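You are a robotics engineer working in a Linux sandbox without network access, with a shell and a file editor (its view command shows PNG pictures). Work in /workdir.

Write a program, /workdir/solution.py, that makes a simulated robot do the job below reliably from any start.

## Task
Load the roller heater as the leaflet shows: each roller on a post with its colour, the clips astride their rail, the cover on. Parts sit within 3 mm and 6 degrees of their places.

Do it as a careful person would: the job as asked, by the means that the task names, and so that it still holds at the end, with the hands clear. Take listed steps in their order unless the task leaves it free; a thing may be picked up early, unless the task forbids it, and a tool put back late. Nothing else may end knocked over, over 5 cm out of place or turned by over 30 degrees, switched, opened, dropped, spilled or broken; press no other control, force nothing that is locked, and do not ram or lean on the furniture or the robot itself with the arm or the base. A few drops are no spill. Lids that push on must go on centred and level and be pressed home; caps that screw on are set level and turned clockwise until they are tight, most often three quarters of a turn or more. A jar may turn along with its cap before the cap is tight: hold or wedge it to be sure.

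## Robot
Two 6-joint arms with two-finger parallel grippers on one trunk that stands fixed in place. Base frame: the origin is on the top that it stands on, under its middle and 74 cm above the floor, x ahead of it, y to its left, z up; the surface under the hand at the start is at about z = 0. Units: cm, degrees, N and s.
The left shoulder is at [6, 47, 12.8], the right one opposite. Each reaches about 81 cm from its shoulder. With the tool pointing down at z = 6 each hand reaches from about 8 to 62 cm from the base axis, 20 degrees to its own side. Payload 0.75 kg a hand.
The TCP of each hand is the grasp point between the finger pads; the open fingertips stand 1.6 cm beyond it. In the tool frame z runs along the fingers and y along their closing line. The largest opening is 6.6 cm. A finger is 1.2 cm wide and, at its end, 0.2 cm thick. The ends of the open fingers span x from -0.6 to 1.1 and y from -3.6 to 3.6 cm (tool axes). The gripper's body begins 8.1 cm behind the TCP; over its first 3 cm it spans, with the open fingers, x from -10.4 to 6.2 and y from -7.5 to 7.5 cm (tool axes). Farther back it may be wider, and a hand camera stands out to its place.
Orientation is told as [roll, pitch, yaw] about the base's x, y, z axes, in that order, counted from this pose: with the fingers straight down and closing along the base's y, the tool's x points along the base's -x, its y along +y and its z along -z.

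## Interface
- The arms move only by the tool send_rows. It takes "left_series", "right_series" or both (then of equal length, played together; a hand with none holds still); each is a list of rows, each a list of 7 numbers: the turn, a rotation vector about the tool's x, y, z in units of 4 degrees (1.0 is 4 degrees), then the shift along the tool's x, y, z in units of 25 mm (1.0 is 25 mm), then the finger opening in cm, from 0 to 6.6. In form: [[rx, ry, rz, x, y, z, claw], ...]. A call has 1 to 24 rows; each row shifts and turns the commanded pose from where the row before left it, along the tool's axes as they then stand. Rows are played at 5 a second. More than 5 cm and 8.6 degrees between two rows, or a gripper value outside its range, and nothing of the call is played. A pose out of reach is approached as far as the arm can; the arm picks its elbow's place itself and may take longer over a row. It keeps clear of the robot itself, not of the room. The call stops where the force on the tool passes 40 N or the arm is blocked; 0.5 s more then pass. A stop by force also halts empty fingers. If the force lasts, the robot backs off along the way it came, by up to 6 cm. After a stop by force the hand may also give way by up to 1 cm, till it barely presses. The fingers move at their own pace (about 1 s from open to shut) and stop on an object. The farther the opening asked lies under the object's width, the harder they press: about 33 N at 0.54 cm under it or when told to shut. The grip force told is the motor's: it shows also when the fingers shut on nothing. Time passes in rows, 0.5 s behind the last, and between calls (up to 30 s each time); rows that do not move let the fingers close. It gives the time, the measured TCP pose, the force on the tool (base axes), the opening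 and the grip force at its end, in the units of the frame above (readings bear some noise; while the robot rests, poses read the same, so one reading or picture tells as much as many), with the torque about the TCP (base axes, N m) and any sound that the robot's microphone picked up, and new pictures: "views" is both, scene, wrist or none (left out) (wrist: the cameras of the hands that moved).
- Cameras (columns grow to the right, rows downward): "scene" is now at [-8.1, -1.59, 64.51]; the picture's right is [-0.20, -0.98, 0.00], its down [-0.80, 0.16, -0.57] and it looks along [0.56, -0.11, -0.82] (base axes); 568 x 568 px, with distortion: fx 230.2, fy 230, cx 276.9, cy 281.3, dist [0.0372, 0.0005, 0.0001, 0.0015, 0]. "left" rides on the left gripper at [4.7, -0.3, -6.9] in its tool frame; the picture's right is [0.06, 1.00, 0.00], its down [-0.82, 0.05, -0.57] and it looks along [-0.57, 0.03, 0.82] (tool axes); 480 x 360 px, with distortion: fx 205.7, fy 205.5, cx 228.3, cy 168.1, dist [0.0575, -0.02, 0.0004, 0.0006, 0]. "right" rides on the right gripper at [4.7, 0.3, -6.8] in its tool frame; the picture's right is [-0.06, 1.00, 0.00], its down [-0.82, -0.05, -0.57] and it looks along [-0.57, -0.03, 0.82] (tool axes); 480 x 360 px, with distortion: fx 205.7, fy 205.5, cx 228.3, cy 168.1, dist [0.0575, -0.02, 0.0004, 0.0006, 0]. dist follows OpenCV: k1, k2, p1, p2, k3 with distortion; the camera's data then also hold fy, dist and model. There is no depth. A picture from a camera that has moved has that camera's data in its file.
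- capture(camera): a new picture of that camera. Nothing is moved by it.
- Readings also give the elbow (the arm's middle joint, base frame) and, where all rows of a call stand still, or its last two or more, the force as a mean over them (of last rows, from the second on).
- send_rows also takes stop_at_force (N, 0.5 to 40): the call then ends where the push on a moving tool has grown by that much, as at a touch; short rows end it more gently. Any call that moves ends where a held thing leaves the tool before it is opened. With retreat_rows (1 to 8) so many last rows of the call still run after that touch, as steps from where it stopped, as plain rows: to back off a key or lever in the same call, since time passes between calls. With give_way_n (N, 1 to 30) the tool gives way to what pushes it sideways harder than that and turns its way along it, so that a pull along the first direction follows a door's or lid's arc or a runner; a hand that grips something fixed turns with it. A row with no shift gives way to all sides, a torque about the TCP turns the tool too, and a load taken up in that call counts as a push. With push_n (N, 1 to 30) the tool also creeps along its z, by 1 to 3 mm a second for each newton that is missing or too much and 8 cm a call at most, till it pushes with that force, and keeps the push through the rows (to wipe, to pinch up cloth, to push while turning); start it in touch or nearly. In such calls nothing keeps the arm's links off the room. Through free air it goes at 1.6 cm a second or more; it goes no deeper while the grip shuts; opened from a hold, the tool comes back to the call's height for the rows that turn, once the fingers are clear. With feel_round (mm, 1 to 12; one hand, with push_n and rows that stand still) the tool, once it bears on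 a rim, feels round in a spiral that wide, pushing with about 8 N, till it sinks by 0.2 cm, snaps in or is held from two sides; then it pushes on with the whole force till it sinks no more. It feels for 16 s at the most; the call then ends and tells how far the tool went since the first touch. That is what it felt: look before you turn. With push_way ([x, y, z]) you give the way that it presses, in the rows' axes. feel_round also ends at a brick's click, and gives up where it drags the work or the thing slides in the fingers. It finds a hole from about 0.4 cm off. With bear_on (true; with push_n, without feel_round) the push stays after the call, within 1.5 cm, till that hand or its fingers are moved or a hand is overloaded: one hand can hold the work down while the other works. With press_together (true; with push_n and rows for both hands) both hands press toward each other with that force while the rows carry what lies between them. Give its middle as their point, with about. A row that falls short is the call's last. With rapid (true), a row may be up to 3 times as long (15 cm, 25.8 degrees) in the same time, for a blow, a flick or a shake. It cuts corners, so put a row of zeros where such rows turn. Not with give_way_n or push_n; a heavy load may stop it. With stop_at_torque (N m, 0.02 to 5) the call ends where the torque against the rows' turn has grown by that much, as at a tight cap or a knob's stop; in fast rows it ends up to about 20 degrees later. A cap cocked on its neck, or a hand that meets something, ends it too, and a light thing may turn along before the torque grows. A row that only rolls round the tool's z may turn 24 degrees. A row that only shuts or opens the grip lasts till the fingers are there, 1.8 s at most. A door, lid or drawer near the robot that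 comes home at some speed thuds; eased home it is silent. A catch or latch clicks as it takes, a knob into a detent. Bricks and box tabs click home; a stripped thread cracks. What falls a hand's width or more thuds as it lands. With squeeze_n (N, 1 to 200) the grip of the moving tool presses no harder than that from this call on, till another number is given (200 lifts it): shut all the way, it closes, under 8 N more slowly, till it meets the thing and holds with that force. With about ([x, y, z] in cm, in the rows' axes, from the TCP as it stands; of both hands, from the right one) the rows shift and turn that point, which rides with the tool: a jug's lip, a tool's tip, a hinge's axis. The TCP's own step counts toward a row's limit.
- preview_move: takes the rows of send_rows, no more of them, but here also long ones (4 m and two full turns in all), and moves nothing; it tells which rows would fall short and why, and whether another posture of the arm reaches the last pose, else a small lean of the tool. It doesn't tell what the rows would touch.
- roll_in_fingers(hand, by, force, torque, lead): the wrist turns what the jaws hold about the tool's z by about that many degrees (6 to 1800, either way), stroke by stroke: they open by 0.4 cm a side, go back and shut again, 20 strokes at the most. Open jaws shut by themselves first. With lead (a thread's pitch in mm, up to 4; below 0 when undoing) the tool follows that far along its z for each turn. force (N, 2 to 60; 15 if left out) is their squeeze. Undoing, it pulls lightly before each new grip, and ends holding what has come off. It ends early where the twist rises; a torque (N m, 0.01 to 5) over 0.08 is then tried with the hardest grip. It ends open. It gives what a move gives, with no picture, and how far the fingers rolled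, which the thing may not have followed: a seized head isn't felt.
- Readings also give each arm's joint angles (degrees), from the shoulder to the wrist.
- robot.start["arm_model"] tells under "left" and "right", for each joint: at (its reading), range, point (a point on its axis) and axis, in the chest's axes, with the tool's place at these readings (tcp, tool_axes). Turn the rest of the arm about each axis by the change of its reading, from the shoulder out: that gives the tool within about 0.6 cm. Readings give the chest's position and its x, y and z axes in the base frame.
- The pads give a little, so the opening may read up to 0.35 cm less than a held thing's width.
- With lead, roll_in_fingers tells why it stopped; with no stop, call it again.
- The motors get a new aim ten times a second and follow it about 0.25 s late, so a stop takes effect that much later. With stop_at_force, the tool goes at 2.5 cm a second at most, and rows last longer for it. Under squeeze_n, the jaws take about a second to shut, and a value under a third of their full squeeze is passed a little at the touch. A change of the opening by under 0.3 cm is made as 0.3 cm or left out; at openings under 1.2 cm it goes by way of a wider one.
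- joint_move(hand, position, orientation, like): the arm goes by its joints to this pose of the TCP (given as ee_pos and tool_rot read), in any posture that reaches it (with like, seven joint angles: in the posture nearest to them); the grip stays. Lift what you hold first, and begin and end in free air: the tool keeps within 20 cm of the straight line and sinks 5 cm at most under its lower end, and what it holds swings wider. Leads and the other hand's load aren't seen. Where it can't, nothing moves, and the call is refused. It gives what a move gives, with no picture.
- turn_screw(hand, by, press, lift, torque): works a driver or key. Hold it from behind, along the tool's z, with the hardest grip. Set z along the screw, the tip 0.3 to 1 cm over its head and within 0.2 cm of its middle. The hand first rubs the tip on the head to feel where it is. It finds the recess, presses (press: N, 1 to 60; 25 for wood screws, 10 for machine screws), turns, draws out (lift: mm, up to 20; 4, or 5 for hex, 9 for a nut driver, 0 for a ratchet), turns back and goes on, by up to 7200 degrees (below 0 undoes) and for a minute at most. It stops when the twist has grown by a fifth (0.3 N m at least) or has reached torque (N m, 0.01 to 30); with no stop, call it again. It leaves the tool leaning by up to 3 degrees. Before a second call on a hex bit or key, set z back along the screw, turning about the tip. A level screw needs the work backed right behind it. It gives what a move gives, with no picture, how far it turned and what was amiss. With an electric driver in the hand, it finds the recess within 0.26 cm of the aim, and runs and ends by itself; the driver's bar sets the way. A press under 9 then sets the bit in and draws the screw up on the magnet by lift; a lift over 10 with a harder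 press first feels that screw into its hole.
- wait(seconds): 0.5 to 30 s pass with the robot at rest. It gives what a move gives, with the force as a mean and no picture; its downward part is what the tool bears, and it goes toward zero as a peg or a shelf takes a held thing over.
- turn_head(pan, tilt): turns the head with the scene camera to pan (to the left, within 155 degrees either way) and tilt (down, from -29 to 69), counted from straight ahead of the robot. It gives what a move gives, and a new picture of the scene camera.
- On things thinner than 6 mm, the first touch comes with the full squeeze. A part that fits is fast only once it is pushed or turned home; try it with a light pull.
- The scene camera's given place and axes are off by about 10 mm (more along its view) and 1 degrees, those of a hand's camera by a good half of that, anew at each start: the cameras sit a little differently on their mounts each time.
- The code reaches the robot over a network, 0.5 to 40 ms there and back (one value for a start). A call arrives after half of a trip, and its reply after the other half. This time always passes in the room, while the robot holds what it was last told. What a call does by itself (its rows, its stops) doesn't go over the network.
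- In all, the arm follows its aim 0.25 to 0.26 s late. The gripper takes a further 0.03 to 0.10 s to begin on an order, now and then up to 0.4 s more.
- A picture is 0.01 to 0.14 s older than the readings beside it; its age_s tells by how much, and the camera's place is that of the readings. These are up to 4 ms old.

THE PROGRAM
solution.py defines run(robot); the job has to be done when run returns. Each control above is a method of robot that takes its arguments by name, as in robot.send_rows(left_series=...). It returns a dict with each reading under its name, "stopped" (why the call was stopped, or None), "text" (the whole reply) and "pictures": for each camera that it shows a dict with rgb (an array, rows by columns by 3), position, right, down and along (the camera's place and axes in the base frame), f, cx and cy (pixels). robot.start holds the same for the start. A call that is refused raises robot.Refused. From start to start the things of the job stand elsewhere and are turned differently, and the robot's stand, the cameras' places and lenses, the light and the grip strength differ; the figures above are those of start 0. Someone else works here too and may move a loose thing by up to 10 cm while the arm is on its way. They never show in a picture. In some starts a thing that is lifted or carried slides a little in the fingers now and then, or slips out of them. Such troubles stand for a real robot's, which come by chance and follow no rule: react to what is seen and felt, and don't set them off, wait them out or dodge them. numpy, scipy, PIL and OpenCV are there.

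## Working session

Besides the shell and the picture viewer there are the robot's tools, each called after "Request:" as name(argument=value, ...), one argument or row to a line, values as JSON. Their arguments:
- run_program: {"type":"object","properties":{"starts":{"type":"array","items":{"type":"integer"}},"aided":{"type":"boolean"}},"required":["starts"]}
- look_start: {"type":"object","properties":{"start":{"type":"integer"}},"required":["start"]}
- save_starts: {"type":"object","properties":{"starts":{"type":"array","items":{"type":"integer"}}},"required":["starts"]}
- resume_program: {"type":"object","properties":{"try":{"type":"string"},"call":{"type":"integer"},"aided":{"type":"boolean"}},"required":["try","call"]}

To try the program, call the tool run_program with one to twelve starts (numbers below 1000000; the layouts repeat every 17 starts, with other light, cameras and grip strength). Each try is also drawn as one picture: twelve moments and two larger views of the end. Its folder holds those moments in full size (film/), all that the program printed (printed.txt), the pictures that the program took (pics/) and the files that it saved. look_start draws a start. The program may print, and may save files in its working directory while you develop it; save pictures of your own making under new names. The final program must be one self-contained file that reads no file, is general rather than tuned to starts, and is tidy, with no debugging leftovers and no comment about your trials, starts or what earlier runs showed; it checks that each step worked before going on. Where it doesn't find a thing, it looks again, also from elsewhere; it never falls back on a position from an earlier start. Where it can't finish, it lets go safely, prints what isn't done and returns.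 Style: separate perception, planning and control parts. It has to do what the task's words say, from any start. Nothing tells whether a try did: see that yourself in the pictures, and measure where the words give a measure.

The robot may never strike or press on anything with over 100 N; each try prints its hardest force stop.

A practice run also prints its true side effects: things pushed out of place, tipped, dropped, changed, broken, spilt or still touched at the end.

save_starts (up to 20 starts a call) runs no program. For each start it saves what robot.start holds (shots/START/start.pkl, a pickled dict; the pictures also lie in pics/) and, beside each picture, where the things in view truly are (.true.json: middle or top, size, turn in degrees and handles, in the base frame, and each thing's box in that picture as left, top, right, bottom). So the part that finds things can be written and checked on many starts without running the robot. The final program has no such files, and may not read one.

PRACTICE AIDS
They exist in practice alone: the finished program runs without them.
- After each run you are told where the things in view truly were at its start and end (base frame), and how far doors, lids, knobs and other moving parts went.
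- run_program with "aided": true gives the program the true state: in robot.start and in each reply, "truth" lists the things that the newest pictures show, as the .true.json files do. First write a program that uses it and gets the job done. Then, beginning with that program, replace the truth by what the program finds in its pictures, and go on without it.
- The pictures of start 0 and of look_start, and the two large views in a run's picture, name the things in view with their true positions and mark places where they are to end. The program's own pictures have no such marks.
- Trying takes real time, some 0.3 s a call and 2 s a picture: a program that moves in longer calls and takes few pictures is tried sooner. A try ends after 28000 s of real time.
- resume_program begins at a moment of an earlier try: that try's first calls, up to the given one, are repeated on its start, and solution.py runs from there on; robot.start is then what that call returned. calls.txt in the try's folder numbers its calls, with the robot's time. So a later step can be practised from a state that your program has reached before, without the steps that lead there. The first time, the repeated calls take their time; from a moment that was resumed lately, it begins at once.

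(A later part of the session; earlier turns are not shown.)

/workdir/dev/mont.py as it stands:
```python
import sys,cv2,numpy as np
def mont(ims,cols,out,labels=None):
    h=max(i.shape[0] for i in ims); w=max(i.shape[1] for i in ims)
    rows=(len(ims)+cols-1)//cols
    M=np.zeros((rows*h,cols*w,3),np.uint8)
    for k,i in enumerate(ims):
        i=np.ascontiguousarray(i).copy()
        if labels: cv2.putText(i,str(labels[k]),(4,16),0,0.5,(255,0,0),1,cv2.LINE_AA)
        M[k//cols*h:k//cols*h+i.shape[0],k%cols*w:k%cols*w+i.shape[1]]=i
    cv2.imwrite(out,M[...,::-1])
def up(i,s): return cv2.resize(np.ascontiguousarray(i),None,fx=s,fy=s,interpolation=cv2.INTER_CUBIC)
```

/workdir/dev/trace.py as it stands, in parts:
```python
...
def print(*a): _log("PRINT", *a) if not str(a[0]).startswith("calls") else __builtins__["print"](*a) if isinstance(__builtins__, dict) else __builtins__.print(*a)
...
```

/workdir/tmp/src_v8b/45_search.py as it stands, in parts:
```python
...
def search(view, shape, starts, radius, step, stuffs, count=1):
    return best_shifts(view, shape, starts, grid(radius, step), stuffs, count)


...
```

```bash
cd /workdir && cat src/80_arm.py; cat dev/trace.py; cat dev/t.sh dev/tx.sh dev/raw.py dev/grab.py dev/mkresume.py
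```

```text
# =============================================================================
# Control
# =============================================================================

FIRM, SQUEEZE = 26.0, 28.0  # the hardest push and the grip, in newtons


class Setback(Exception):
    """A step did not work; the job takes stock before it goes on."""


def waypoints(start, end):
    """Poses from start to end, each within one row's limits of the one before."""
    change = to_twist(inverse(start) @ end)
    count = int(max(np.degrees(np.linalg.norm(change[:3])) / 8.2, np.linalg.norm(change[3:]) / 4.5)) + 1
    return [start @ from_twist(change * (k + 1) / count) for k in range(count)]


def row(start, end, opening):
    step = to_twist(inverse(start) @ end)
    return np.r_[np.degrees(step[:3]) / 4, step[3:] / 2.5, opening].tolist()


class Arm:
    """Brings one hand to true poses, learning on the way by how much each joint trails its command.

    The bias corrects the sag and the friction that are expected, and is learnt in free air. In
    contact the soft joints serve as springs: thrust is the deflection that gives the push, and
    strain makes up for the rest of their lag but fades, so that the hand follows a guide.
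    For the finest work the other joints are locked, and only the shoulder's lift and the wrist move.
    """

    FINE, COARSE = [1, 3, 4], [0, 2, 5]
    GAIN = np.array([0.7, 0.9, 0.7, 0.7, 0.7, 0.7])
    COMPLIANCE = 32.8 / np.array([80, 250, 250, 45, 45, 10])  # degrees that a joint gives way, per N cm / degree

    def __init__(self, robot, hand):
        self.robot, self.hand, self.opening = robot, hand, FULLY_OPEN
        reading = read_tool_pose(robot.start, hand)
        self.model = HandModel(hand, inverse(reading) @ read_camera_pose(robot.start["pictures"][hand]))
        self.read(robot.start)
        self.goal, self.heading, self.bias, self.drags = self.tool, np.zeros(6), np.zeros((2, 6)), [5.0]
        self.command = forward_kinematics(hand, self.q + self.trail())
        self.unload()

    @property
    def tool(self):
        return self.model.tool(self.q)

    @property
    def load(self):
        """What bears the hand up, beyond the friction that the readings show on the way down."""
        return self.force[2] - np.median(self.drags[-9:])

    def read(self, reply):
        self.reading, self.q = reply, inverse_kinematics(self.hand, read_tool_pose(reply, self.hand))
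        self.width, self.force = reply[self.hand + "_gripper_width"], np.array(reply[self.hand + "_wrist_force"])

    def unload(self):
        self.thrust, self.strain, self.pushes, self.locked = np.zeros(6), np.zeros(6), [0.0], None

    def lock(self, tool, point):
        """Keep the coarse joints as they are in that pose: their jerks would throw the point aside."""
        self.locked = self.model.joints(within_reach(self.model, tool, apply(tool, point)))
        self.heading[self.COARSE] = 0, 0.4, 0

    def slopes(self, point):
        """How that point of the tool moves with a degree of each joint."""
        return np.array([apply(self.model.tool(self.q + step) - self.tool, point) for step in np.eye(6)])

    def attainable(self, goal, point):
        """The goal, leant about that point of the tool where reach is short or joints are locked."""
        target = apply(goal, point)
        if self.locked is None:
            return within_reach(self.model, goal, target)
        q, slopes = self.locked.copy(), self.slopes(point)[self.FINE]
        for _ in range(4):
            q[self.FINE] += np.linalg.solve(slopes.T, target - apply(self.model.tool(q), point))
        return self.model.tool(q)

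    def trail(self):
        """By how much the joints trail through weight and friction."""
        reach = np.linalg.norm(self.goal[:2, 3] - shoulder(self.hand)[:2])
        sag, friction = self.bias + [[0, 0.25 - 0.035 * reach, -0.6, 0, -0.25, 0],
                                     [0.12, 0.42 + 0.014 * reach, 0.5, 0.1, 0.24, 0.15]]
        return sag + self.heading * friction

    def learn(self, lag):
        self.bias = self.bias + lag / 2 * [np.ones(6), self.heading]

    def play(self, commands, **options):
        """Send commanded poses as rows."""
        path = [self.command]
        for command in commands:
            path += waypoints(path[-1], command)
        for first in range(0, len(path) - 1, 24):
            piece = path[first:first + 25]
            rows = [row(start, end, self.opening) for start, end in zip(piece, piece[1:])]
            reply = self.robot.send_rows(**{self.hand + "_series": rows}, **options)
            self.command = piece[-1]
            self.read(reply)
            if reply["stopped"] or "out of reach" in reply["text"]:
                self.resume_from(reply)
        astray = to_twist(inverse(self.command) @ read_tool_pose(reply, self.hand))
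        if np.linalg.norm(astray[:3]) > np.radians(12) or np.linalg.norm(astray[3:]) > 7:
            self.resume_from(reply)
        return reply

    def resume_from(self, reply):
        self.command, self.goal, self.bias = read_tool_pose(reply, self.hand), self.tool, np.zeros((2, 6))
        self.unload()
        raise Setback(f"the {self.hand} arm stopped short: {reply['stopped'] or 'out of reach'}")

    def set_joints(self, command):
        """Send a nearby commanded pose as a joint move, which holds its aim better than a row. Tells if it went."""
        angles = Rotation.from_matrix(command[:3, :3] @ TOOL_DOWN).as_euler("xyz", degrees=True)
        like = np.insert(inverse_kinematics(self.hand, command), 2, 0)
        try:
            reply = self.robot.joint_move(hand=self.hand, position=command[:3, 3].tolist(),
                                          orientation=angles.tolist(), like=like.tolist())
        except self.robot.Refused:
            return False
        self.command = command
        self.read(reply)
        if reply["stopped"]:
            self.resume_from(reply)
        return True

    def settle(self):
        """Command the very pose that is read: at the start and after a stop the command is known only roughly."""
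        if self.set_joints(read_tool_pose(self.reading, self.hand)):
            self.goal = self.tool

    def follow(self, goals, point):
        """Move that point of the tool through true poses. Returns the joints' lag."""
        commands, wanted = [], self.q
        for goal in goals:
            self.goal = self.attainable(goal, point)
            last, wanted = wanted, self.model.joints(self.goal)
            self.heading = np.clip(self.heading + 8 * (wanted - last), -1, 1)
            commands.append(forward_kinematics(self.hand, wanted + self.trail() + self.thrust + self.strain))
        if self.locked is None or not self.set_joints(commands[-1]):
            self.play(commands)
        return self.GAIN * (wanted - self.q)

    def miss(self, goal, point):
        """The shift that would bring that point of the tool to where the goal has it."""
        return apply(goal, point) - apply(self.tool, point)

    def travel(self, goal, point=np.zeros(3)):
        """Swing over to a pose that is clear of everything."""
        self.bias = np.zeros((2, 6))
        self.learn(0.5 * self.follow(swing(self.model, self.goal, self.attainable(goal, point)), point))

    def lower(self, goal, point, within=0.15, way_up=Z):
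        """Come down on the goal through free air, or until the hand meets something. Returns the height left."""
        for _ in range(16):
            height = -self.miss(goal, point)[2]
            if height < within:
                break
            step = min(height, max(0.7, 0.55 * (height - 0.5)))
            lag = self.follow([shifted(goal, (height - step) * way_up)], point)
            if self.load > 6:
                break
            self.learn(lag)
            if height + self.miss(goal, point)[2] > 0.45:
                self.drags.append(max(self.force[2], self.drags[0]))
        return -self.miss(goal, point)[2]

    def creep(self, goal, point):
        """Come down the last of the way in short steps, each only while that point is right over its place."""
        for _ in range(14):
            miss = self.miss(goal, point)
            if -miss[2] < 0.12:
                break
            step = 0.35 if np.linalg.norm(miss[:2]) < 0.08 else 0.0
            lag = self.follow([shifted(goal, max(-miss[2] - step, 0) * Z)], point)
            if self.load > 6:
                break
            self.learn(0.7 * lag)

    def press(self, goal, point, force):
        """Go down toward the goal along a guide, until it takes that force. Returns the height left."""
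        slopes = self.slopes(point)[:, 2]
        give = self.COMPLIANCE * slopes
        high, low = (self.model.joints(self.attainable(shifted(goal, rise * Z), point)) for rise in (0.1, 0))
        for _ in range(40):
            height, push = -self.miss(goal, point)[2], self.pushes[-1]
            if height < 0.12 or push > force or push > 15 and np.linalg.norm(self.force) > 36:
                break
            stride = np.interp(push, (2, 7), (0.7, 0.25)) if self.locked is None else 0.25
            target = shifted(goal, max(height - stride, 0) * Z)
            lag = self.follow([target], point)
            short = -self.miss(target, point)[2]
            self.pushes.append(max(push + 1.2 * short / (slopes @ give), 0))
            self.thrust = -self.pushes[-1] * give
            self.strain = 0.7 * self.strain + lag + self.GAIN * 10 * (high - low) * short
        return -self.miss(goal, point)[2]

    def relax(self):
        """Stop pressing, and stay where the hand has got to."""
        self.goal, self.heading = self.tool, np.zeros(6)
        self.unload()
        self.follow([self.goal], np.zeros(3))

    def rock_up(self, goal, point, axis):
        """Work a tight part up toward the goal by rocking it about that point. Returns the height left.

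        A plain pull would lift the light thing that the part sits on.
        """
        rolls = [Rotation.from_rotvec(np.radians(angle) * axis).as_matrix() for angle in (2.5, *5 * (5, 0, -5, 0))]
        pull = 0.9
        for _ in range(16):
            height = self.miss(goal, point)[2]
            if height < 0:
                break
            pulled = shifted(goal, (pull - height) * Z)
            self.follow([turned_about(pulled, R, apply(pulled, point)) for R in rolls], point)
            left = self.miss(goal, point)[2]
            self.strain += self.GAIN * (self.model.joints(shifted(goal, -left * Z)) - self.q)
            pull = np.clip(pull + 0.2 - (height - left), 0.6, 1.8)
        self.relax()
        return self.miss(goal, point)[2]

    def rise(self, height, point=np.zeros(3)):
        """Go straight up, gently at first, until that point of the tool is at the height."""
        start = self.goal
        self.unload()
        for _ in range(3):
            low = apply(self.tool, point)[2]
            if low > height - 0.5:
                return
            heights = np.r_[low + 0.1, low + 0.35, np.linspace(low, height, int((height - low) / 1.2) + 2)[1:]]
            self.learn(self.follow([shifted(start, rise * Z) for rise in heights - apply(start, point)[2]], point))

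    def set_fingers(self, opening):
        self.opening = min(opening, FULLY_OPEN)
        self.play([self.command] * 2, squeeze_n=SQUEEZE)

    def picture(self):
        return self.play([self.command], views="wrist")["pictures"][self.hand]

    def look(self):
        picture = self.picture()
        return self.model.view(picture, self.q, self.width)




# ---- dev tracing (not part of the final file) ----
import pickle as _pk, traceback as _tb, time as _time
_OUT = []
_CALLS = []
def _log(*a): _OUT.append('%4d ' % len(_CALLS) + ' '.join(str(x) for x in a))
def _r(v, n=2): return '[' + ' '.join('%.*f' % (n, x) for x in np.ravel(v)) + ']'
def _tw(T): x = to_twist(T); return _r(np.degrees(x[:3]), 1) + _r(x[3:])
class _Proxy:
    def __init__(s, r): s._r = r; s.start = r.start; s.Refused = r.Refused; s.last = r.start; s.truth = r.start.get('truth')
    def __getattr__(s, name):
        def call(**kw):
            try: rep = getattr(s._r, name)(**kw)
            except s.Refused as e:
                _log('REFUSED', name, e); _CALLS.append((name, kw, str(e))); raise
            _CALLS.append((name, kw, _strip(rep))); s.last = rep
            if rep.get('pictures') and rep.get('truth'): s.truth = rep['truth']
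            if rep.get('stopped'): _log('STOPPED', rep['stopped'])
            return rep
        return call
def _strip(rep):
    out = {k: v for k, v in rep.items() if k not in ('arm_model',)}
    out['pictures'] = {c: {k: v for k, v in p.items() if k != 'rgb'} for c, p in (rep.get('pictures') or {}).items()}
    return out
def _wrap(owner, name, after=None, before=None):
    f = owner[name] if isinstance(owner, dict) else getattr(owner, name, None)
    if f is None: return
    def g(*a, **k):
        if before: before(*a, **k)
        out = f(*a, **k)
        if after: after(out, *a, **k)
        return out
    if isinstance(owner, dict): owner[name] = g
    else: setattr(owner, name, g)
_FITS = []
def _fitlog(what, fit, guess):
    if fit is None: return _log('   ', what, 'NONE')
    _FITS.append((len(_CALLS), what, fit)) if globals().get('_KEEP') else None
    _log('   ', what, '%d/%d' % (fit.support, fit.expected), 's%.2f' % getattr(fit, 'score', 0), 'at', _r(fit.pose[:3, 3]), 'yaw %.1f tilt %.1f' % (yaw_of(fit.pose), tilt_of(fit.pose)),
         'd', _tw(inverse(guess) @ fit.pose) if guess is not None else '', 'sd', _r(np.sqrt(np.diag(fit.covariance)[3:])))
_depth = [0]
def _nested(name, label):
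    f = globals()[name]
    def g(*a, **k):
        _depth[0] += 1
        try: out = f(*a, **k)
        finally: _depth[0] -= 1
        if not _depth[0]: label(out, *a, **k)
        return out
    globals()[name] = g
_nested('fit_part', lambda o, v, kind, guess, *a, **k: _fitlog('fit ' + kind.name, o, guess))
_nested('find_part', lambda o, v, kind, guess, *a, **k: _fitlog('find ' + kind.name, o, guess))
_nested('find_seated', lambda o, v, kind, guess, *a, **k: _fitlog('fit ' + kind.name, o, guess))
_nested('fit_heater', lambda o, v, l, guess, *a, **k: _fitlog('fit heater', o, guess))
_nested('find_heater', lambda o, v, l, near=None, *a, **k: _fitlog('find heater', o, near))
_nested('find_standing', lambda o, v, kind: o and _log('    standing', kind.name, *[_r(T[:2, 3], 1) + '%.2f' % d for T, d in o]))
_nested('find_held', lambda o, v, kind, tool, grasp, *a: _fitlog('held ' + kind.name, o, tool @ inverse(grasp.tool)))
_nested('find_fallen', lambda o, v, kind, near, *a: _log('    fallen', kind.name, len(v), 'near', _r(near, 1), None if o is None else (_r(apply(o, kind.shape.middle)), 'z', _r(o[:3, 2]), 'x', _r(o[:3, 0]))))
_G = globals()
_wrap(_G, 'calibrate', lambda o, m, *a: _log('CALIB', _r(o[1], 1), [_r(x.offsets, 1) for x in m.values()]))
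_wrap(Planner, 'next_move', lambda m, *a, **k: _log('PLAN', m and (m.hand, m.part.kind.name, 'held' if isinstance(m.part, Hold) else _r(m.part.middle, 1), 'grasp', [g is m.grasp for g in m.part.grasps].index(True), 'pitch %.0f' % (180 - tilt_of(m.grasp.tool)), 'slot', m.slot, _r(m.place[:3, 3], 1), 'tilt %.0f' % tilt_of(m.place), 'cost %.1f' % m.cost)))
_wrap(Arm, 'follow', lambda o, s, goals, point: _log('      go', s.hand[0], _r(apply(s.tool, point)), 'miss', _r(np.degrees(to_twist(s.goal @ inverse(s.tool))[:3]), 1), _r(s.miss(s.goal, point)), 'b%.1f' % (s.bias[0, 1] + s.heading[1] * s.bias[1, 1]), 'P%.1f' % s.pushes[-1] if s.strain.any() else '', 'L' + _r((s.q - s.locked)[s.COARSE]) if s.locked is not None else '', 'F', _r(s.force, 0), 'w', s.width))
_wrap(Arm, 'lower', lambda o, s, goal, point, within=.15, **k: o < within or _log('    lowered', o, 'miss', _r(s.miss(goal, point))))
_wrap(Scout, 'sight_seated', lambda o, s, arm, m: _log('  SITS', m.slot, o is not None and _tw(o)))
_wrap(Arm, 'press', lambda o, s, goal, point, f, **k: _log('    pressed to %.0f N, left %.2f' % (f, o), 'miss', _r(s.miss(goal, point)[:2]), 'push %.0f max %.0f' % (s.pushes[-1], max(s.pushes))))
_wrap(Arm, 'set_fingers', lambda o, s, op, **k: _log('    fingers', op, '->', s.width))
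_wrap(Setback, '__init__', lambda o, s, m='': _log('SETBACK', m))
for _n in ('pick', 'seat', 'put_down', 'survey', 'park', 'locate_heater', 'recover', 'examine', 'check_seated'):
    for _c in (Job, Scout): _wrap(_c, _n, before=lambda *a, _n=_n, **k: _log(' ', _n.upper()))
def print(*a): _log("PRINT", *a) if not str(a[0]).startswith("calls") else __builtins__["print"](*a) if isinstance(__builtins__, dict) else __builtins__.print(*a)
def _restore(job):
    import base64, zlib
    st = _pk.loads(zlib.decompress(base64.b64decode(_STATE)))
    for h, a in job.scout.arms.items():
        for k, v in st[h].items(): setattr(a, k, v)
        for k, v in st[h + 'm'].items(): setattr(a.model, k, v)
    t = job.table; t.heater, t.loaded, t.bare = st['heater'], st['loaded'], st['bare']
    t.loose = [Part(KINDS[k], p, d) for k, p, d in st['loose']]
    if st['hold']:
        k, h, g, o = st['hold']; t.hold = Hold(KINDS[k], h, Grasp(*g), o)
    if st.get('lost'): t.lost = KINDS[st['lost'][0]], st['lost'][1]
    job.scout.out, job.scout.calibrated = st['out'], True
def _prestart(robot):
    if '_STATE' in _G:
        robot.start = dict(robot.start); robot.start['pictures'] = {h: dict(right=X, down=Y, along=Z, position=0 * X) for h in HANDS}
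        _wrap(Job, '__init__', lambda o, s, *a: _restore(s))
_run = run
def run(robot):
    p = _Proxy(robot); t0 = _time.process_time(); _prestart(p)
    try: _run(p)
    except Exception:
        _log(_tb.format_exc()); print(_tb.format_exc()[-600:])
    finally:
        _log('END t', p.last.get('time_s'), 'cpu %.0f' % (_time.process_time() - t0))
        if not globals().get('_KEEP'):
            open('trace.txt', 'w').write('\n'.join(_OUT) + '\n')
            _pk.dump((_strip(robot.start) | {'arm_model': None}, _CALLS), open('calls.pkl', 'wb'))
            print('calls', len(_CALLS), '|', ' | '.join(l.strip()[:90] for l in _OUT if 'SETBACK' in l)[-700:])
_TRUTH = [None]
def _true_rel(job, hold, move):
    T = _TRUTH[0].truth
    if not T: return
    h = [t for t in T if 'heater' in t['name']]
    seat = job.table.heater @ move.place
    c = [t for t in T if 'clip' in t['name'] and np.hypot(*(np.array(t['centre'][:2]) - seat[:2, 3])) < 1.6]
    if h and c:
        H = upright(*h[0]['centre'][:2], 0, h[0]['yaw'])
        _log('    TRUE', 'heater', h[0]['centre'], h[0]['yaw'], 'clip', c[0]['centre'], c[0]['yaw'], 'rel', _r(apply(inverse(H @ move.place), c[0]['centre'])))
_wrap(_Proxy, '__init__', lambda o, s, r: _TRUTH.__setitem__(0, s))
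_wrap(Job, 'aim', lambda o, s, arm, hold, place: hold.kind is CLIP and (_log('    AIM foot in seat', _r(-arm.miss(o, hold.foot) @ (s.table.heater @ place)[:3, :3]), 'sidestep', _r(place[:3, 3] - s.unchecked.place[:3, 3])), _true_rel(s, hold, s.unchecked)))
_wrap(Scout, 'sight_seated', lambda o, s, arm, m: m.part.kind is CLIP and _true_rel(s, None, m))
#!/bin/bash
# t.sh run from to
awk -v a=${2:-0} -v b=${3:-99999} '$1>=a && $1<=b' /workdir/runs/$1/trace.txt | sed 's/  */ /g; s/ sd \[.*//; s/-0\.0\([] ]\)/0\1/g; s/ 0\.\([0-9]\)/ .\1/g; s/\[0\./[./g; s/-0\./-./g' | cut -c1-150
#!/bin/bash
# tx.sh run [grep -E pattern]: compact experiment trace
sed 's/  */ /g; s/ sd \[.*//; s/-0\.0\([] ]\)/0\1/g; s/ 0\.\([0-9]\)/ .\1/g; s/\[0\./[./g; s/-0\./-./g' /workdir/runs/$1/trace.txt | grep -E "${2:-.}" | cut -c1-200
"""raw.py run scale call...: the raw pictures of these calls, turned upright; optional crop via env CROP=x0,y0,x1,y1"""
import sys,os; sys.path.insert(0,'/workdir/dev')
import replay, numpy as np, cv2
from mont import mont
run=sys.argv[1]; s=float(sys.argv[2]); ks=list(map(int,sys.argv[3:])); st,C=replay.calls(run); ims=[]
for k in ks:
    for c,p in replay.withpics(run,k,C[k-1][2])['pictures'].items():
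        im=p['rgb'] if c=='scene' else p['rgb'][::-1,::-1]
        if os.environ.get('CROP'): a=list(map(int,os.environ['CROP'].split(','))); im=im[a[1]:a[3],a[0]:a[2]]
        ims.append(cv2.resize((255*(im/255)**.8).astype(np.uint8),None,fx=s,fy=s,interpolation=cv2.INTER_CUBIC))
mont(ims,max(1,min(len(ims),1950//ims[0].shape[1])),'/workdir/tmp/a.png',ks)
"""grab.py run upto name: pickle the arguments of every call of a finder up to that call"""
import sys,pickle; sys.path.insert(0,'/workdir/dev')
import replay
run,upto,name=sys.argv[1],int(sys.argv[2]),sys.argv[3]
def patch(G):
    shapes={}
    hs=G['heater_shape']
    def hs2(loaded=frozenset()):
        s=hs(loaded); shapes[id(s)]=(s,loaded); return s
    G['heater_shape']=hs2
    def conv(x):
        if isinstance(x,G['View']): return ('View',{k:v for k,v in vars(x).items() if k!='maps'})
        if isinstance(x,G['Kind']): return ('Kind',G['KINDS'].index(x))
        if isinstance(x,G['Shape']):
            for i,k in enumerate(G['KINDS']):
                if k.shape is x: return ('KShape',i)
            return ('Heater',shapes[id(x)][1])
        return [conv(y) for y in x] if isinstance(x,(list,tuple)) else x
    def before(*a):
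        k=len(G['_CALLS']); pickle.dump(conv(a),open(f'/workdir/tmp/args_{run}_{k}.pkl','wb')); print('saved',k,flush=True)
    G['_wrap'](G,name,before=before)
replay.replay(run,upto,patch)
"""mkresume.py run call [python to edit st]: build a solution.py that carries the job's state at the last step boundary up to that call"""
import sys,os,pickle,base64,zlib,copy; sys.path.insert(0,'/workdir/dev')
import replay, numpy as np
run,upto=sys.argv[1],int(sys.argv[2]); f=f'/workdir/tmp/state2_{run}_{upto}.pkl'
if not os.path.exists(f):
    S={}
    def patch(G):
        def snap(job,*a):
            sc=getattr(job,'scout',job)
            if getattr(job,'unchecked',None): return
            t=job.table; K=G['KINDS']; st=dict(k=len(G['_CALLS']),heater=t.heater,loaded=t.loaded,bare=t.bare,out=sc.out,loose=[(K.index(p.kind),p.place,p.doubt) for p in t.loose],
                hold=t.hold and (K.index(t.hold.kind),t.hold.hand,tuple(t.hold.grasp),t.hold.origin),lost=getattr(t,'lost',None) and (K.index(t.lost[0]),t.lost[1]))
            for h,a in sc.arms.items():
                st[h]={k:getattr(a,k) for k in('command','goal','heading','opening')}; st[h+'m']={k:v for k,v in vars(a.model).items()}
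            S['s']=copy.deepcopy(st)
        G['_wrap'](G['Job'],'advance',before=snap)
    replay.replay(run,upto,patch); pickle.dump(S['s'],open(f,'wb'))
st=pickle.load(open(f,'rb')); os.system('/workdir/dev/build.sh')
if len(sys.argv)>3: exec(sys.argv[3])
open('/workdir/solution.py','a').write('_STATE = %r\n'%base64.b64encode(zlib.compress(pickle.dumps(st))).decode()); print('resume at call',st['k'],'loaded',sorted(st['loaded']))
```

```bash
cd /workdir && dev/t.sh 040_start110 755 800 | grep -v " go " ; python dev/raw.py 040_start110 1.3 769 771 775 777 2>&1 | tail -3
```

```text
 755 CHECK_SEATED
 756 fit heater 100/101 s0.00 at [30.53 -3.32 .10] yaw 8.0 tilt .2 d [.2 0 -.2][-.03 .02 .10]
 756 fit clip 91/96 s0.92 at [41.05 -3.53 5.25] yaw 7.8 tilt 2.1 d [-2.1 .9 -.2][-.01 -.16 .14]
 756 SITS 11 [-2.1 .9 -.2][-.01 -.16 .14]
 756 PLAN ('right', 'clip', '[31.6 -24.6 2.4]', 'grasp', 1, 'pitch 8', 'slot', 10, '[10.4 -4.5 5.0]', 'tilt 0', 'cost 3.4')
 756 PICK
 758 find clip 125/137 s0.90 at [31.81 -24.61 .23] yaw 65.9 tilt .1 d [-.1 0 .6][.11 -.18 -.27]
 765 find clip NONE
 765 SETBACK a clip is not where it was
 765 PRINT a clip is not where it was
 765 RECOVER
 767 SURVEY
 767 EXAMINE
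 775 fallen clip 4 near [31.8 -24.6 1.8] None
 775 standing clip [30.1 -35.0]0.06 [30.6 -33.5]0.01
 775 PLAN ('right', 'clip', '[30.6 -33.5 2.4]', 'grasp', 1, 'pitch 8', 'slot', 10, '[10.4 -4.5 5.0]', 'tilt 0', 'cost 3.4')
 775 PICK
 777 find clip 120/144 s0.71 at [30.71 -33.28 .64] yaw 67.4 tilt .1 d [.0 -.1 89.0][-.00 .25 .14]
 777 SETBACK a clip has moved
 777 PRINT a clip has moved
 777 RECOVER
 778 PLAN ('right', 'clip', '[30.7 -33.3 2.6]', 'grasp', 1, 'pitch 8', 'slot', 10, '[10.4 -4.5 5.0]', 'tilt 0', 'cost 2.9')
 778 PICK
 780 find clip 76/138 s0.69 at [30.60 -33.39 .74] yaw 67.2 tilt .3 d [-.3 .0 -.2][-.14 .06 .10]
 787 find clip 50/125 s0.68 at [30.51 -33.27 .97] yaw 154.9 tilt .3 d [-.3 -.2 87.8][.09 .12 .23]
 787 SETBACK a clip has moved
 787 PRINT a clip has moved
 787 RECOVER
 789 PLAN ('right', 'clip', '[30.5 -33.3 2.9]', 'grasp', 1, 'pitch 8', 'slot', 10, '[10.4 -4.5 5.0]', 'tilt 0', 'cost 4.5')
 789 PICK
 791 find clip 125/147 s0.78 at [30.64 -33.49 .58] yaw -113.0 tilt .0 d [0 0 92.0][-.21 .14 -.39]
 791 SETBACK a clip has moved
 791 PRINT a clip has moved
 791 RECOVER
 792 PLAN ('right', 'clip', '[30.6 -33.5 2.5]', 'grasp', 1, 'pitch 8', 'slot', 10, '[10.4 -4.5 5.0]', 'tilt 0', 'cost 4.0')
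 792 PICK
 795 find clip 94/149 s0.73 at [30.92 -33.65 1.37] yaw -23.3 tilt .2 d [-.2 -.1 89.7][.04 .32 .79]
 795 SETBACK a clip has moved
 795 PRINT a clip has moved
 795 RECOVER
 796 PLAN ('right', 'clip', '[30.9 -33.6 3.3]', 'grasp', 1, 'pitch 8', 'slot', 10, '[10.4 -4.5 5.0]', 'tilt 0', 'cost 5.8')
 796 PICK
 798 find clip 126/151 s0.75 at [30.65 -33.36 .83] yaw 66.4 tilt .2 d [.1 -.1 89.8][-.37 .16 -.54]
 798 SETBACK a clip has moved
 798 PRINT a clip has moved
 798 RECOVER
 799 PARK
 800 PRINT not done: 1 x clip not in place
 800 PRINT not done: 1 x cover not in place
 800 END t 980.5 cpu 37
```

View /workdir/tmp/a.png

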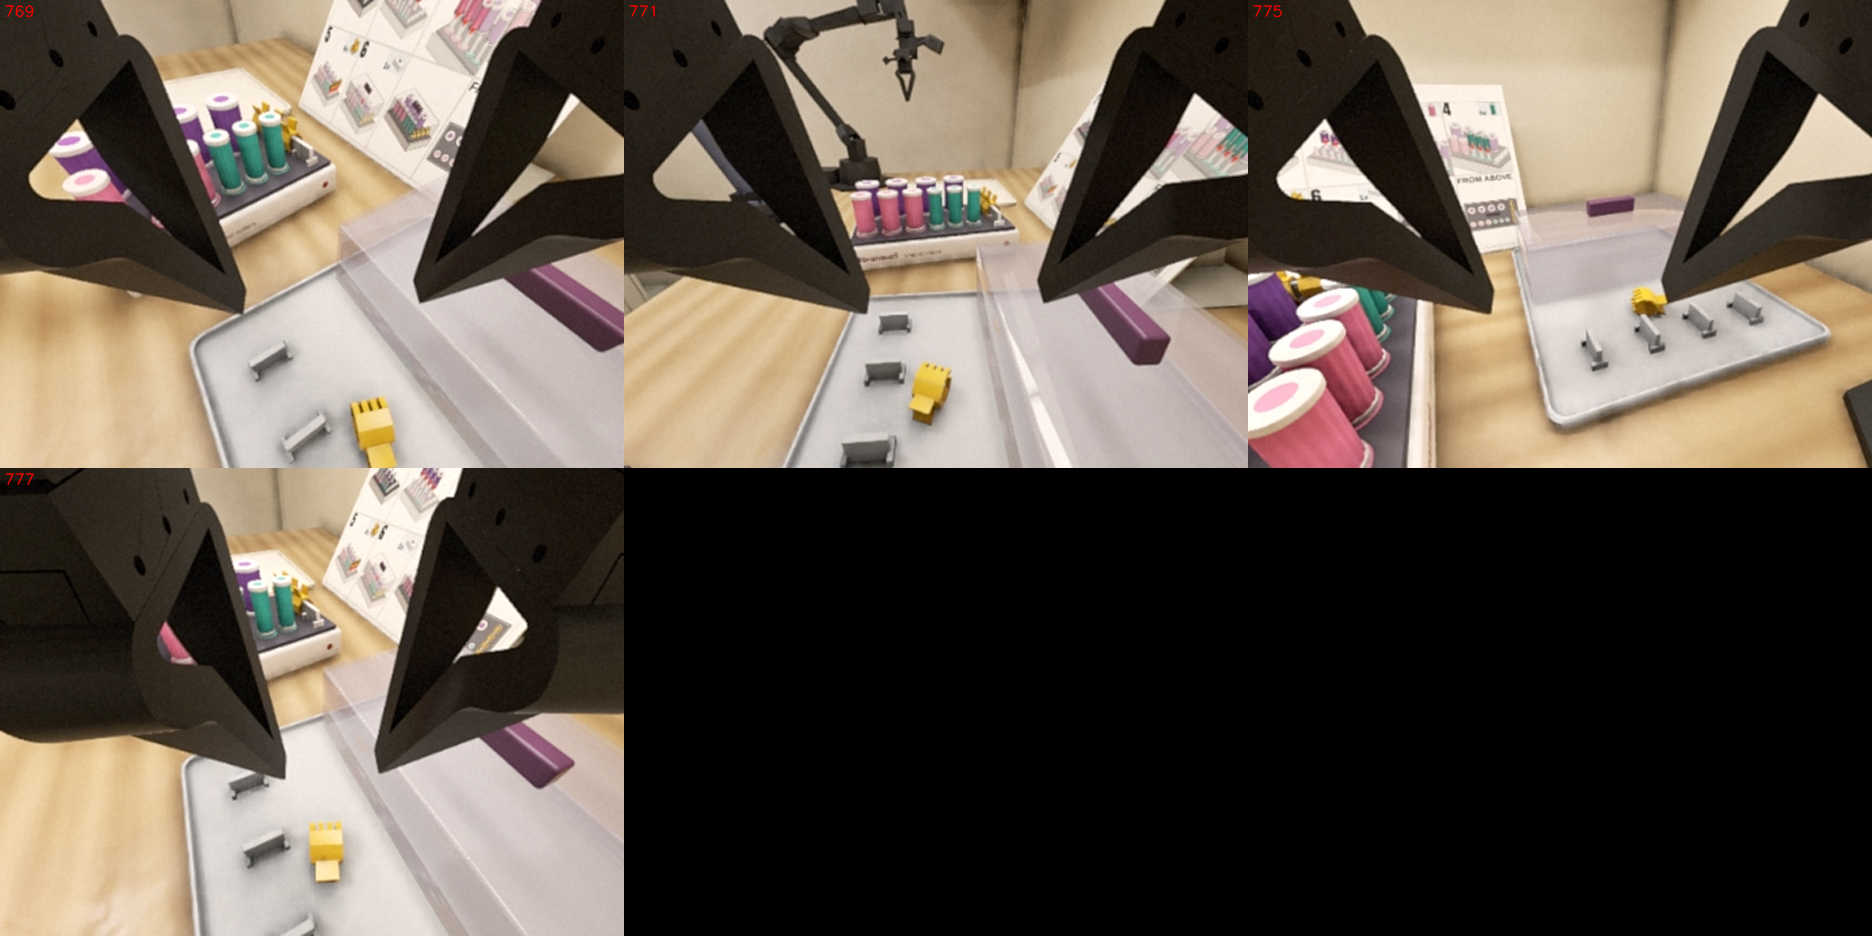

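```bash
cd /workdir && python - <<'E'
import glob,re,numpy as np
from collections import defaultdict
S=defaultdict(list)
for f in sorted(glob.glob('runs/03[6-9]*/trace.txt')+glob.glob('runs/040*/trace.txt')):
    for l in open(f):
        m=re.search(r'^\s*(\d+)\s+find (clip|large|medium|small|cover)\D* (\d+)/(\d+) s([\d.]+)',l)
        if m: S[m[2]].append((float(m[5]),int(m[3])/int(m[4]),f.split('/')[1],m[1]))
for k,v in S.items():
    a=np.array([x[:2] for x in v]); print(k,len(v),np.percentile(a[:,0],[0,1,5,10,50,90]).round(2),np.percentile(a[:,1],[0,1,5,10,50,90]).round(2))
    print('   ',[(x[0],round(x[1],2),x[2][9:],x[3]) for x in sorted(v)[:14]])
E
grep -h SETBACK runs/03[6-9]*/trace.txt runs/040*/trace.txt | sed 's/^ *[0-9]* //' | sort | uniq -c | sort -rn
```

```text
clip 197 [0.41 0.59 0.69 0.73 0.89 0.93] [0.4  0.52 0.67 0.71 0.81 0.9 ]
    [(0.41, 0.53, '78', '101'), (0.53, 0.79, '78', '123'), (0.59, 0.94, '78', '118'), (0.62, 0.46, '102', '648'), (0.64, 0.73, '107', '430'), (0.65, 0.65, '116', '498'), (0.67, 0.73, '98', '507'), (0.68, 0.4, '110', '787'), (0.68, 0.72, '116', '453'), (0.69, 0.55, '110', '780'), (0.69, 0.69, '103', '528'), (0.7, 0.83, '78', '32'), (0.7, 0.84, '78', '32'), (0.71, 0.83, '110', '467')]
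cover 44 [0.63 0.63 0.64 0.65 0.85 0.93] [0.54 0.56 0.61 0.65 0.7  0.74]
    [(0.63, 0.68, '95', '656'), (0.63, 0.7, '78', '135'), (0.64, 0.68, '95', '662'), (0.65, 0.66, '107', '643'), (0.65, 0.71, '78', '141'), (0.65, 0.72, '78', '171'), (0.67, 0.63, '98', '698'), (0.67, 0.69, '78', '176'), (0.7, 0.66, '107', '648'), (0.75, 0.54, '98', '703'), (0.76, 0.66, '116', '658'), (0.76, 0.74, '116', '663'), (0.78, 0.58, '109', '619'), (0.79, 0.61, '117', '632')]
large 152 [0.65 0.71 0.78 0.82 0.9  0.94] [0.54 0.6  0.69 0.74 0.86 0.95]
    [(0.65, 0.67, '94', '97'), (0.69, 0.79, '98', '74'), (0.72, 0.78, '98', '81'), (0.73, 0.67, '104', '92'), (0.73, 0.85, '113', '98'), (0.77, 0.91, '98', '45'), (0.78, 0.54, '104', '179'), (0.78, 0.71, '104', '99'), (0.78, 0.87, '102', '100'), (0.79, 0.72, '94', '137'), (0.79, 0.89, '108', '89'), (0.79, 0.92, '109', '51'), (0.8, 0.61, '104', '172'), (0.8, 0.89, '98', '187')]
medium 120 [0.57 0.73 0.81 0.83 0.95 0.97] [0.45 0.66 0.75 0.77 0.9  0.96]
    [(0.57, 0.45, '89', '206'), (0.73, 0.66, '89', '242'), (0.73, 0.75, '114', '202'), (0.78, 0.93, '113', '244'), (0.79, 0.99, '114', '265'), (0.8, 0.73, '89', '277'), (0.81, 0.9, '113', '250'), (0.82, 0.8, '107', '250'), (0.82, 0.91, '108', '198'), (0.82, 0.94, '94', '367'), (0.82, 0.95, '94', '303'), (0.82, 0.95, '114', '329'), (0.83, 0.97, '107', '244'), (0.83, 0.99, '108', '192')]
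small 118 [0.74 0.78 0.86 0.88 0.93 0.96] [0.7  0.73 0.78 0.81 0.91 0.97]
    [(0.74, 0.95, '102', '425'), (0.77, 0.88, '102', '431'), (0.82, 0.96, '94', '470'), (0.84, 0.93, '104', '393'), (0.84, 0.95, '113', '437'), (0.85, 0.93, '101', '307'), (0.86, 0.75, '98', '336'), (0.86, 0.9, '101', '314'), (0.87, 0.82, '98', '371'), (0.87, 0.84, '114', '405'), (0.87, 0.96, '94', '532'), (0.88, 0.73, '98', '378'), (0.88, 0.85, '94', '441'), (0.89, 0.79, '102', '461')]
     20 SETBACK a clip has moved
      4 SETBACK a clip is not where it was
      3 SETBACK the fingers missed the clip
      2 SETBACK the right arm stopped short: stopped in row 17 (right hand): the force on the tool passed its limit at 40 N (the readings are from after the stop); the commanded pose is now the measured one
      2 SETBACK the right arm stopped short: stopped (right hand): the force on the tool passed its limit at 40 N (the readings are from after the stop); the commanded pose is now the measured one
      1 SETBACK the right arm stopped short: stopped in row 11 (right hand): the held thing left the tool; the commanded pose is now the measured one
      1 SETBACK the left arm stopped short: stopped in row 7 (left hand): the held thing left the tool; the commanded pose is now the measured one
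      1 SETBACK the left arm stopped short: stopped in row 10 (left hand): the held thing left the tool; the commanded pose is now the measured one
      1 SETBACK the hands' cameras did not find the heater
      1 SETBACK the clip is not on its seat
      1 SETBACK the clip has shifted in the hand
      1 SETBACK the clip does not come off its rail
      1 SETBACK a cover has moved
```

```bash
cd /workdir && dev/tx.sh 040_start113 'SITS 1|pressed|SETB|AIM|PLAN.*clip' | awk '$1>560'
```

```text
 574 PLAN ('right', 'clip', 'held', 'grasp', 0, 'pitch 0', 'slot', 11, '[10.4 -1.5 5.0]', 'tilt 0', 'cost 1.8')
 576 AIM foot in seat [-.02 .27 8.74] sidestep [.00 .00 .00]
 581 AIM foot in seat [.07 -.02 3.47] sidestep [.00 .00 .00]
 591 pressed to 26 N, left -.02 miss [.03 .03] push 11 max 13
 596 pressed to 26 N, left .08 miss [-.03 -.00] push 14 max 14
 599 pressed to 20 N, left .73 miss [-.02 .01] push 22 max 22
 603 SITS 11 [-1.1 -.4 -.8][-.02 .03 .23]
 603 PLAN ('right', 'clip', '[32.9 -41.1 2.4]', 'grasp', 3, 'pitch 24', 'slot', 10, '[10.4 -4.5 5.0]', 'tilt 0', 'cost 7.9')
 612 SETBACK a clip is not where it was
 622 PLAN ('right', 'clip', '[31.5 -34.8 2.4]', 'grasp', 2, 'pitch 16', 'slot', 10, '[10.4 -4.5 5.0]', 'tilt 0', 'cost 4.3')
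 636 PLAN ('right', 'clip', 'held', 'grasp', 0, 'pitch 16', 'slot', 10, '[10.4 -4.5 5.0]', 'tilt 0', 'cost 3.0')
 638 AIM foot in seat [-.31 -.05 8.84] sidestep [.00 .00 .00]
 643 AIM foot in seat [-.08 -.06 3.60] sidestep [.00 .00 .00]
 656 pressed to 26 N, left .02 miss [.10 .04] push 20 max 20
 661 pressed to 26 N, left .07 miss [.10 .00] push 21 max 21
 663 pressed to 26 N, left .96 miss [.09 .02] push 29 max 29
 667 SITS 10 [-1.7 -.8 -.1][.02 -.12 .60]
 692 pressed to 7 N, left -.18 miss [.08 .07] push 1 max 3
 692 pressed to 26 N, left -.20 miss [.08 .07] push 1 max 3
 694 pressed to 9 N, left .67 miss [-.03 -.04] push 12 max 12
 698 SITS 14 [-.3 -.2 .0][.05 -.10 -.11]
```

```bash
cd /workdir && ls runs/040_start113 && dev/t.sh 040_start113 636 668
```

```text
calls.pkl
calls.txt
film
film.png
pics
printed.txt
solution.py
trace.txt
 636 go r [31.63 -34.54 13.66] miss [-.7 .2 .2] [-.08 -.22 -.16] b0.0 F [-1 1 -8] w 1.65
 636 PLAN ('right', 'clip', 'held', 'grasp', 0, 'pitch 16', 'slot', 10, '[10.4 -4.5 5.0]', 'tilt 0', 'cost 3.0')
 636 SEAT
 637 go r [25.30 -21.70 13.73] miss [-.5 .3 .1] [-.08 -.22 -.23] b0.0 F [-6 -9 -3] w 1.65
 638 held clip 49/57 s0.91 at [25.24 -21.61 13.91] yaw -86.8 tilt 2.0 d [1.4 .4 .2][-.02 -.03 .15]
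 638 fit heater 121/131 s0.00 at [29.27 -11.30 .09] yaw -87.1 tilt .1 d [.1 .1 .0][-.00 .07 .09]
 638 AIM foot in seat [-.31 -.05 8.84] sidestep [.00 .00 .00]
 639 go r [25.33 -21.73 11.48] miss [-.5 .1 .0] [-.03 -.19 -.34] b0.0 L[.01 -.39 -.06] F [5 10 4] w 1.61
 640 go r [25.42 -21.88 10.09] miss [-.3 .1 .1] [-.11 -.04 -.05] b0.0 L[-.22 -.03 -.08] F [0 1 5] w 1.61
 641 go r [25.36 -22.01 9.29] miss [.0 .3 .2] [-.06 .09 .11] b0.1 L[.07 .34 .55] F [2 2 6] w 1.61
 642 go r [25.23 -21.91 8.57] miss [-.1 0 .2] [.07 -.01 .01] b0.1 L[.10 .08 .28] F [-6 -9 -3] w 1.61
 643 held clip 63/72 s0.94 at [25.25 -21.82 8.63] yaw -86.7 tilt 3.6 d [.1 .3 .5][-.00 -.03 .05]
 643 fit heater 102/114 s0.00 at [29.29 -11.29 .04] yaw -87.2 tilt .0 d [0 .0 -.1][-.01 .02 .04]
 643 AIM foot in seat [-.08 -.06 3.60] sidestep [.00 .00 .00]
 644 go r [25.25 -21.87 8.51] miss [.1 -.3 -.4] [.05 -.04 .12] b0.2 L[-.11 .01 -.69] F [-3 -4 0] w 1.61
 645 go r [25.29 -21.90 8.14] miss [.1 -.1 -.2] [.02 -.00 .03] b0.1 L[.01 -.03 -.25] F [-2 -3 1] w 1.61
 646 go r [25.28 -21.90 7.74] miss [0 -.1 .0] [.02 -.01 .05] b0.0 L[-.03 .03 -.05] F [-2 -4 -0] w 1.61
 647 go r [25.32 -21.90 7.42] miss [.0 .2 .1] [-.01 -.00 -.03] b0 L[.14 -.01 .34] F [-1 -3 2] w 1.61
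 648 go r [25.30 -21.85 7.06] miss [-.1 0 -.2] [.01 -.05 .01] b0.0 L[-.02 -.01 -.23] F [-2 -4 1] w 1.61
 649 go r [25.30 -21.85 6.96] miss [-.2 .1 -.2] [.01 -.06 -.15] b0 L[.06 -.04 -.16] F [-6 -8 4] w 1.61
 650 go r [25.29 -21.83 6.96] miss [-.3 .2 .1] [.01 -.07 -.25] b0 P2.3 L[.12 -.08 .23] F [-5 -6 11] w 1.61
 651 go r [25.29 -21.87 6.94] miss [-.3 .1 -.2] [.01 -.04 -.23] b0 P6.2 L[-.02 -.02 -.30] F [-2 -1 17] w 1.61
 652 go r [25.29 -21.88 6.94] miss [-.4 .1 .1] [.02 -.03 -.25] b0 P9.7 L[.02 -.03 .07] F [-0 -2 18] w 1.61
 653 go r [25.29 -21.90 6.92] miss [-.3 .2 -.1] [.01 -.00 -.23] b0 P13.6 L[.07 .03 .01] F [1 2 21] w 1.61
 654 go r [25.26 -21.93 6.79] miss [-.3 .0 .0] [.05 .03 -.12] b0 P17.1 L[-.04 .16 -.05] F [1 2 22] w 1.61
 655 go r [25.25 -21.95 6.63] miss [-.2 -.1 .1] [.06 .05 -.09] b0 P18.9 L[-.08 .08 -.06] F [-3 -3 17] w 1.61
 656 go r [25.21 -21.95 6.36] miss [.0 -.2 .1] [.10 .04 .03] b0 P20.4 L[.01 .06 .04] F [-2 -5 17] w 1.61
 656 pressed to 26 N, left .02 miss [.10 .04] push 20 max 20
 657 go r [25.19 -21.93 6.15] miss [0 -.2 .2] [.12 .02 -.04] b0 P19.9 L[.02 -.02 -.00] F [-4 -4 19] w 1.61
 658 go r [25.20 -21.94 5.81] miss [.3 -.1 -.1] [.11 .03 .09] b0 P20.6 L[.19 -.01 .09] F [-4 -6 18] w 1.61
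 659 go r [25.21 -21.92 5.55] miss [.1 0 -.1] [.09 .01 .01] b0 P19.2 L[.18 .05 .10] F [-5 -4 20] w 1.61
 660 go r [25.24 -21.87 5.38] miss [-.1 .0 0] [.07 -.03 -.08] b0 P19.1 L[.15 .02 .12] F [-4 -2 22] w 1.61
 661 go r [25.21 -21.91 5.32] miss [-.2 -.2 .2] [.10 .00 -.07] b0 P20.3 L[-.08 .07 -.11] F [-4 -4 22] w 1.61
 661 pressed to 26 N, left .07 miss [.10 .00] push 21 max 21
 662 go r [25.21 -21.91 5.31] miss [-.4 -.1 .4] [.10 .01 -.24] b0 P21.4 L[-.03 -.01 .18] F [-6 -10 25] w 1.61
 663 go r [25.22 -21.92 5.29] miss [-.4 .0 .4] [.09 .02 -.23] b0 P25.4 L[.02 .07 .32] F [-7 -12 28] w 1.61
 663 pressed to 26 N, left .96 miss [.09 .02] push 29 max 29
 664 go r [25.60 -21.81 9.38] miss [.0 -.1 -.1] [-.01 .00 -.03] b0.1 F [-1 1 -2] w 1.61
 665 fingers 2.31 -> 2.24
 666 go r [25.73 -21.74 14.51] miss [-.2 .1 .5] [-.01 -.12 -.01] b0.2 F [1 -0 -7] w 2.31
 666 CHECK_SEATED
 667 fit heater 118/123 s0.00 at [29.32 -11.22 .04] yaw -87.3 tilt .1 d [.1 .1 -.1][-.07 .03 .04]
 667 fit clip 80/88 s0.93 at [25.19 -21.85 5.62] yaw -87.3 tilt 1.8 d [-1.7 -.8 -.1][.02 -.12 .60]
 667 SITS 10 [-1.7 -.8 -.1][.02 -.12 .60]
 667 PLAN ('right', 'cover', '[43.0 -42.6 9.6]', 'grasp', 0, 'pitch 0', 'slot', 14, '[.0 .0 4.3]', 'tilt 0', 'cost 1.2')
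 667 PICK
 668 go r [43.25 -42.62 15.15] miss [0 .7 .2] [-.21 -.01 -.00] b0.0 F [-12 -2 -5] w 3.22
```

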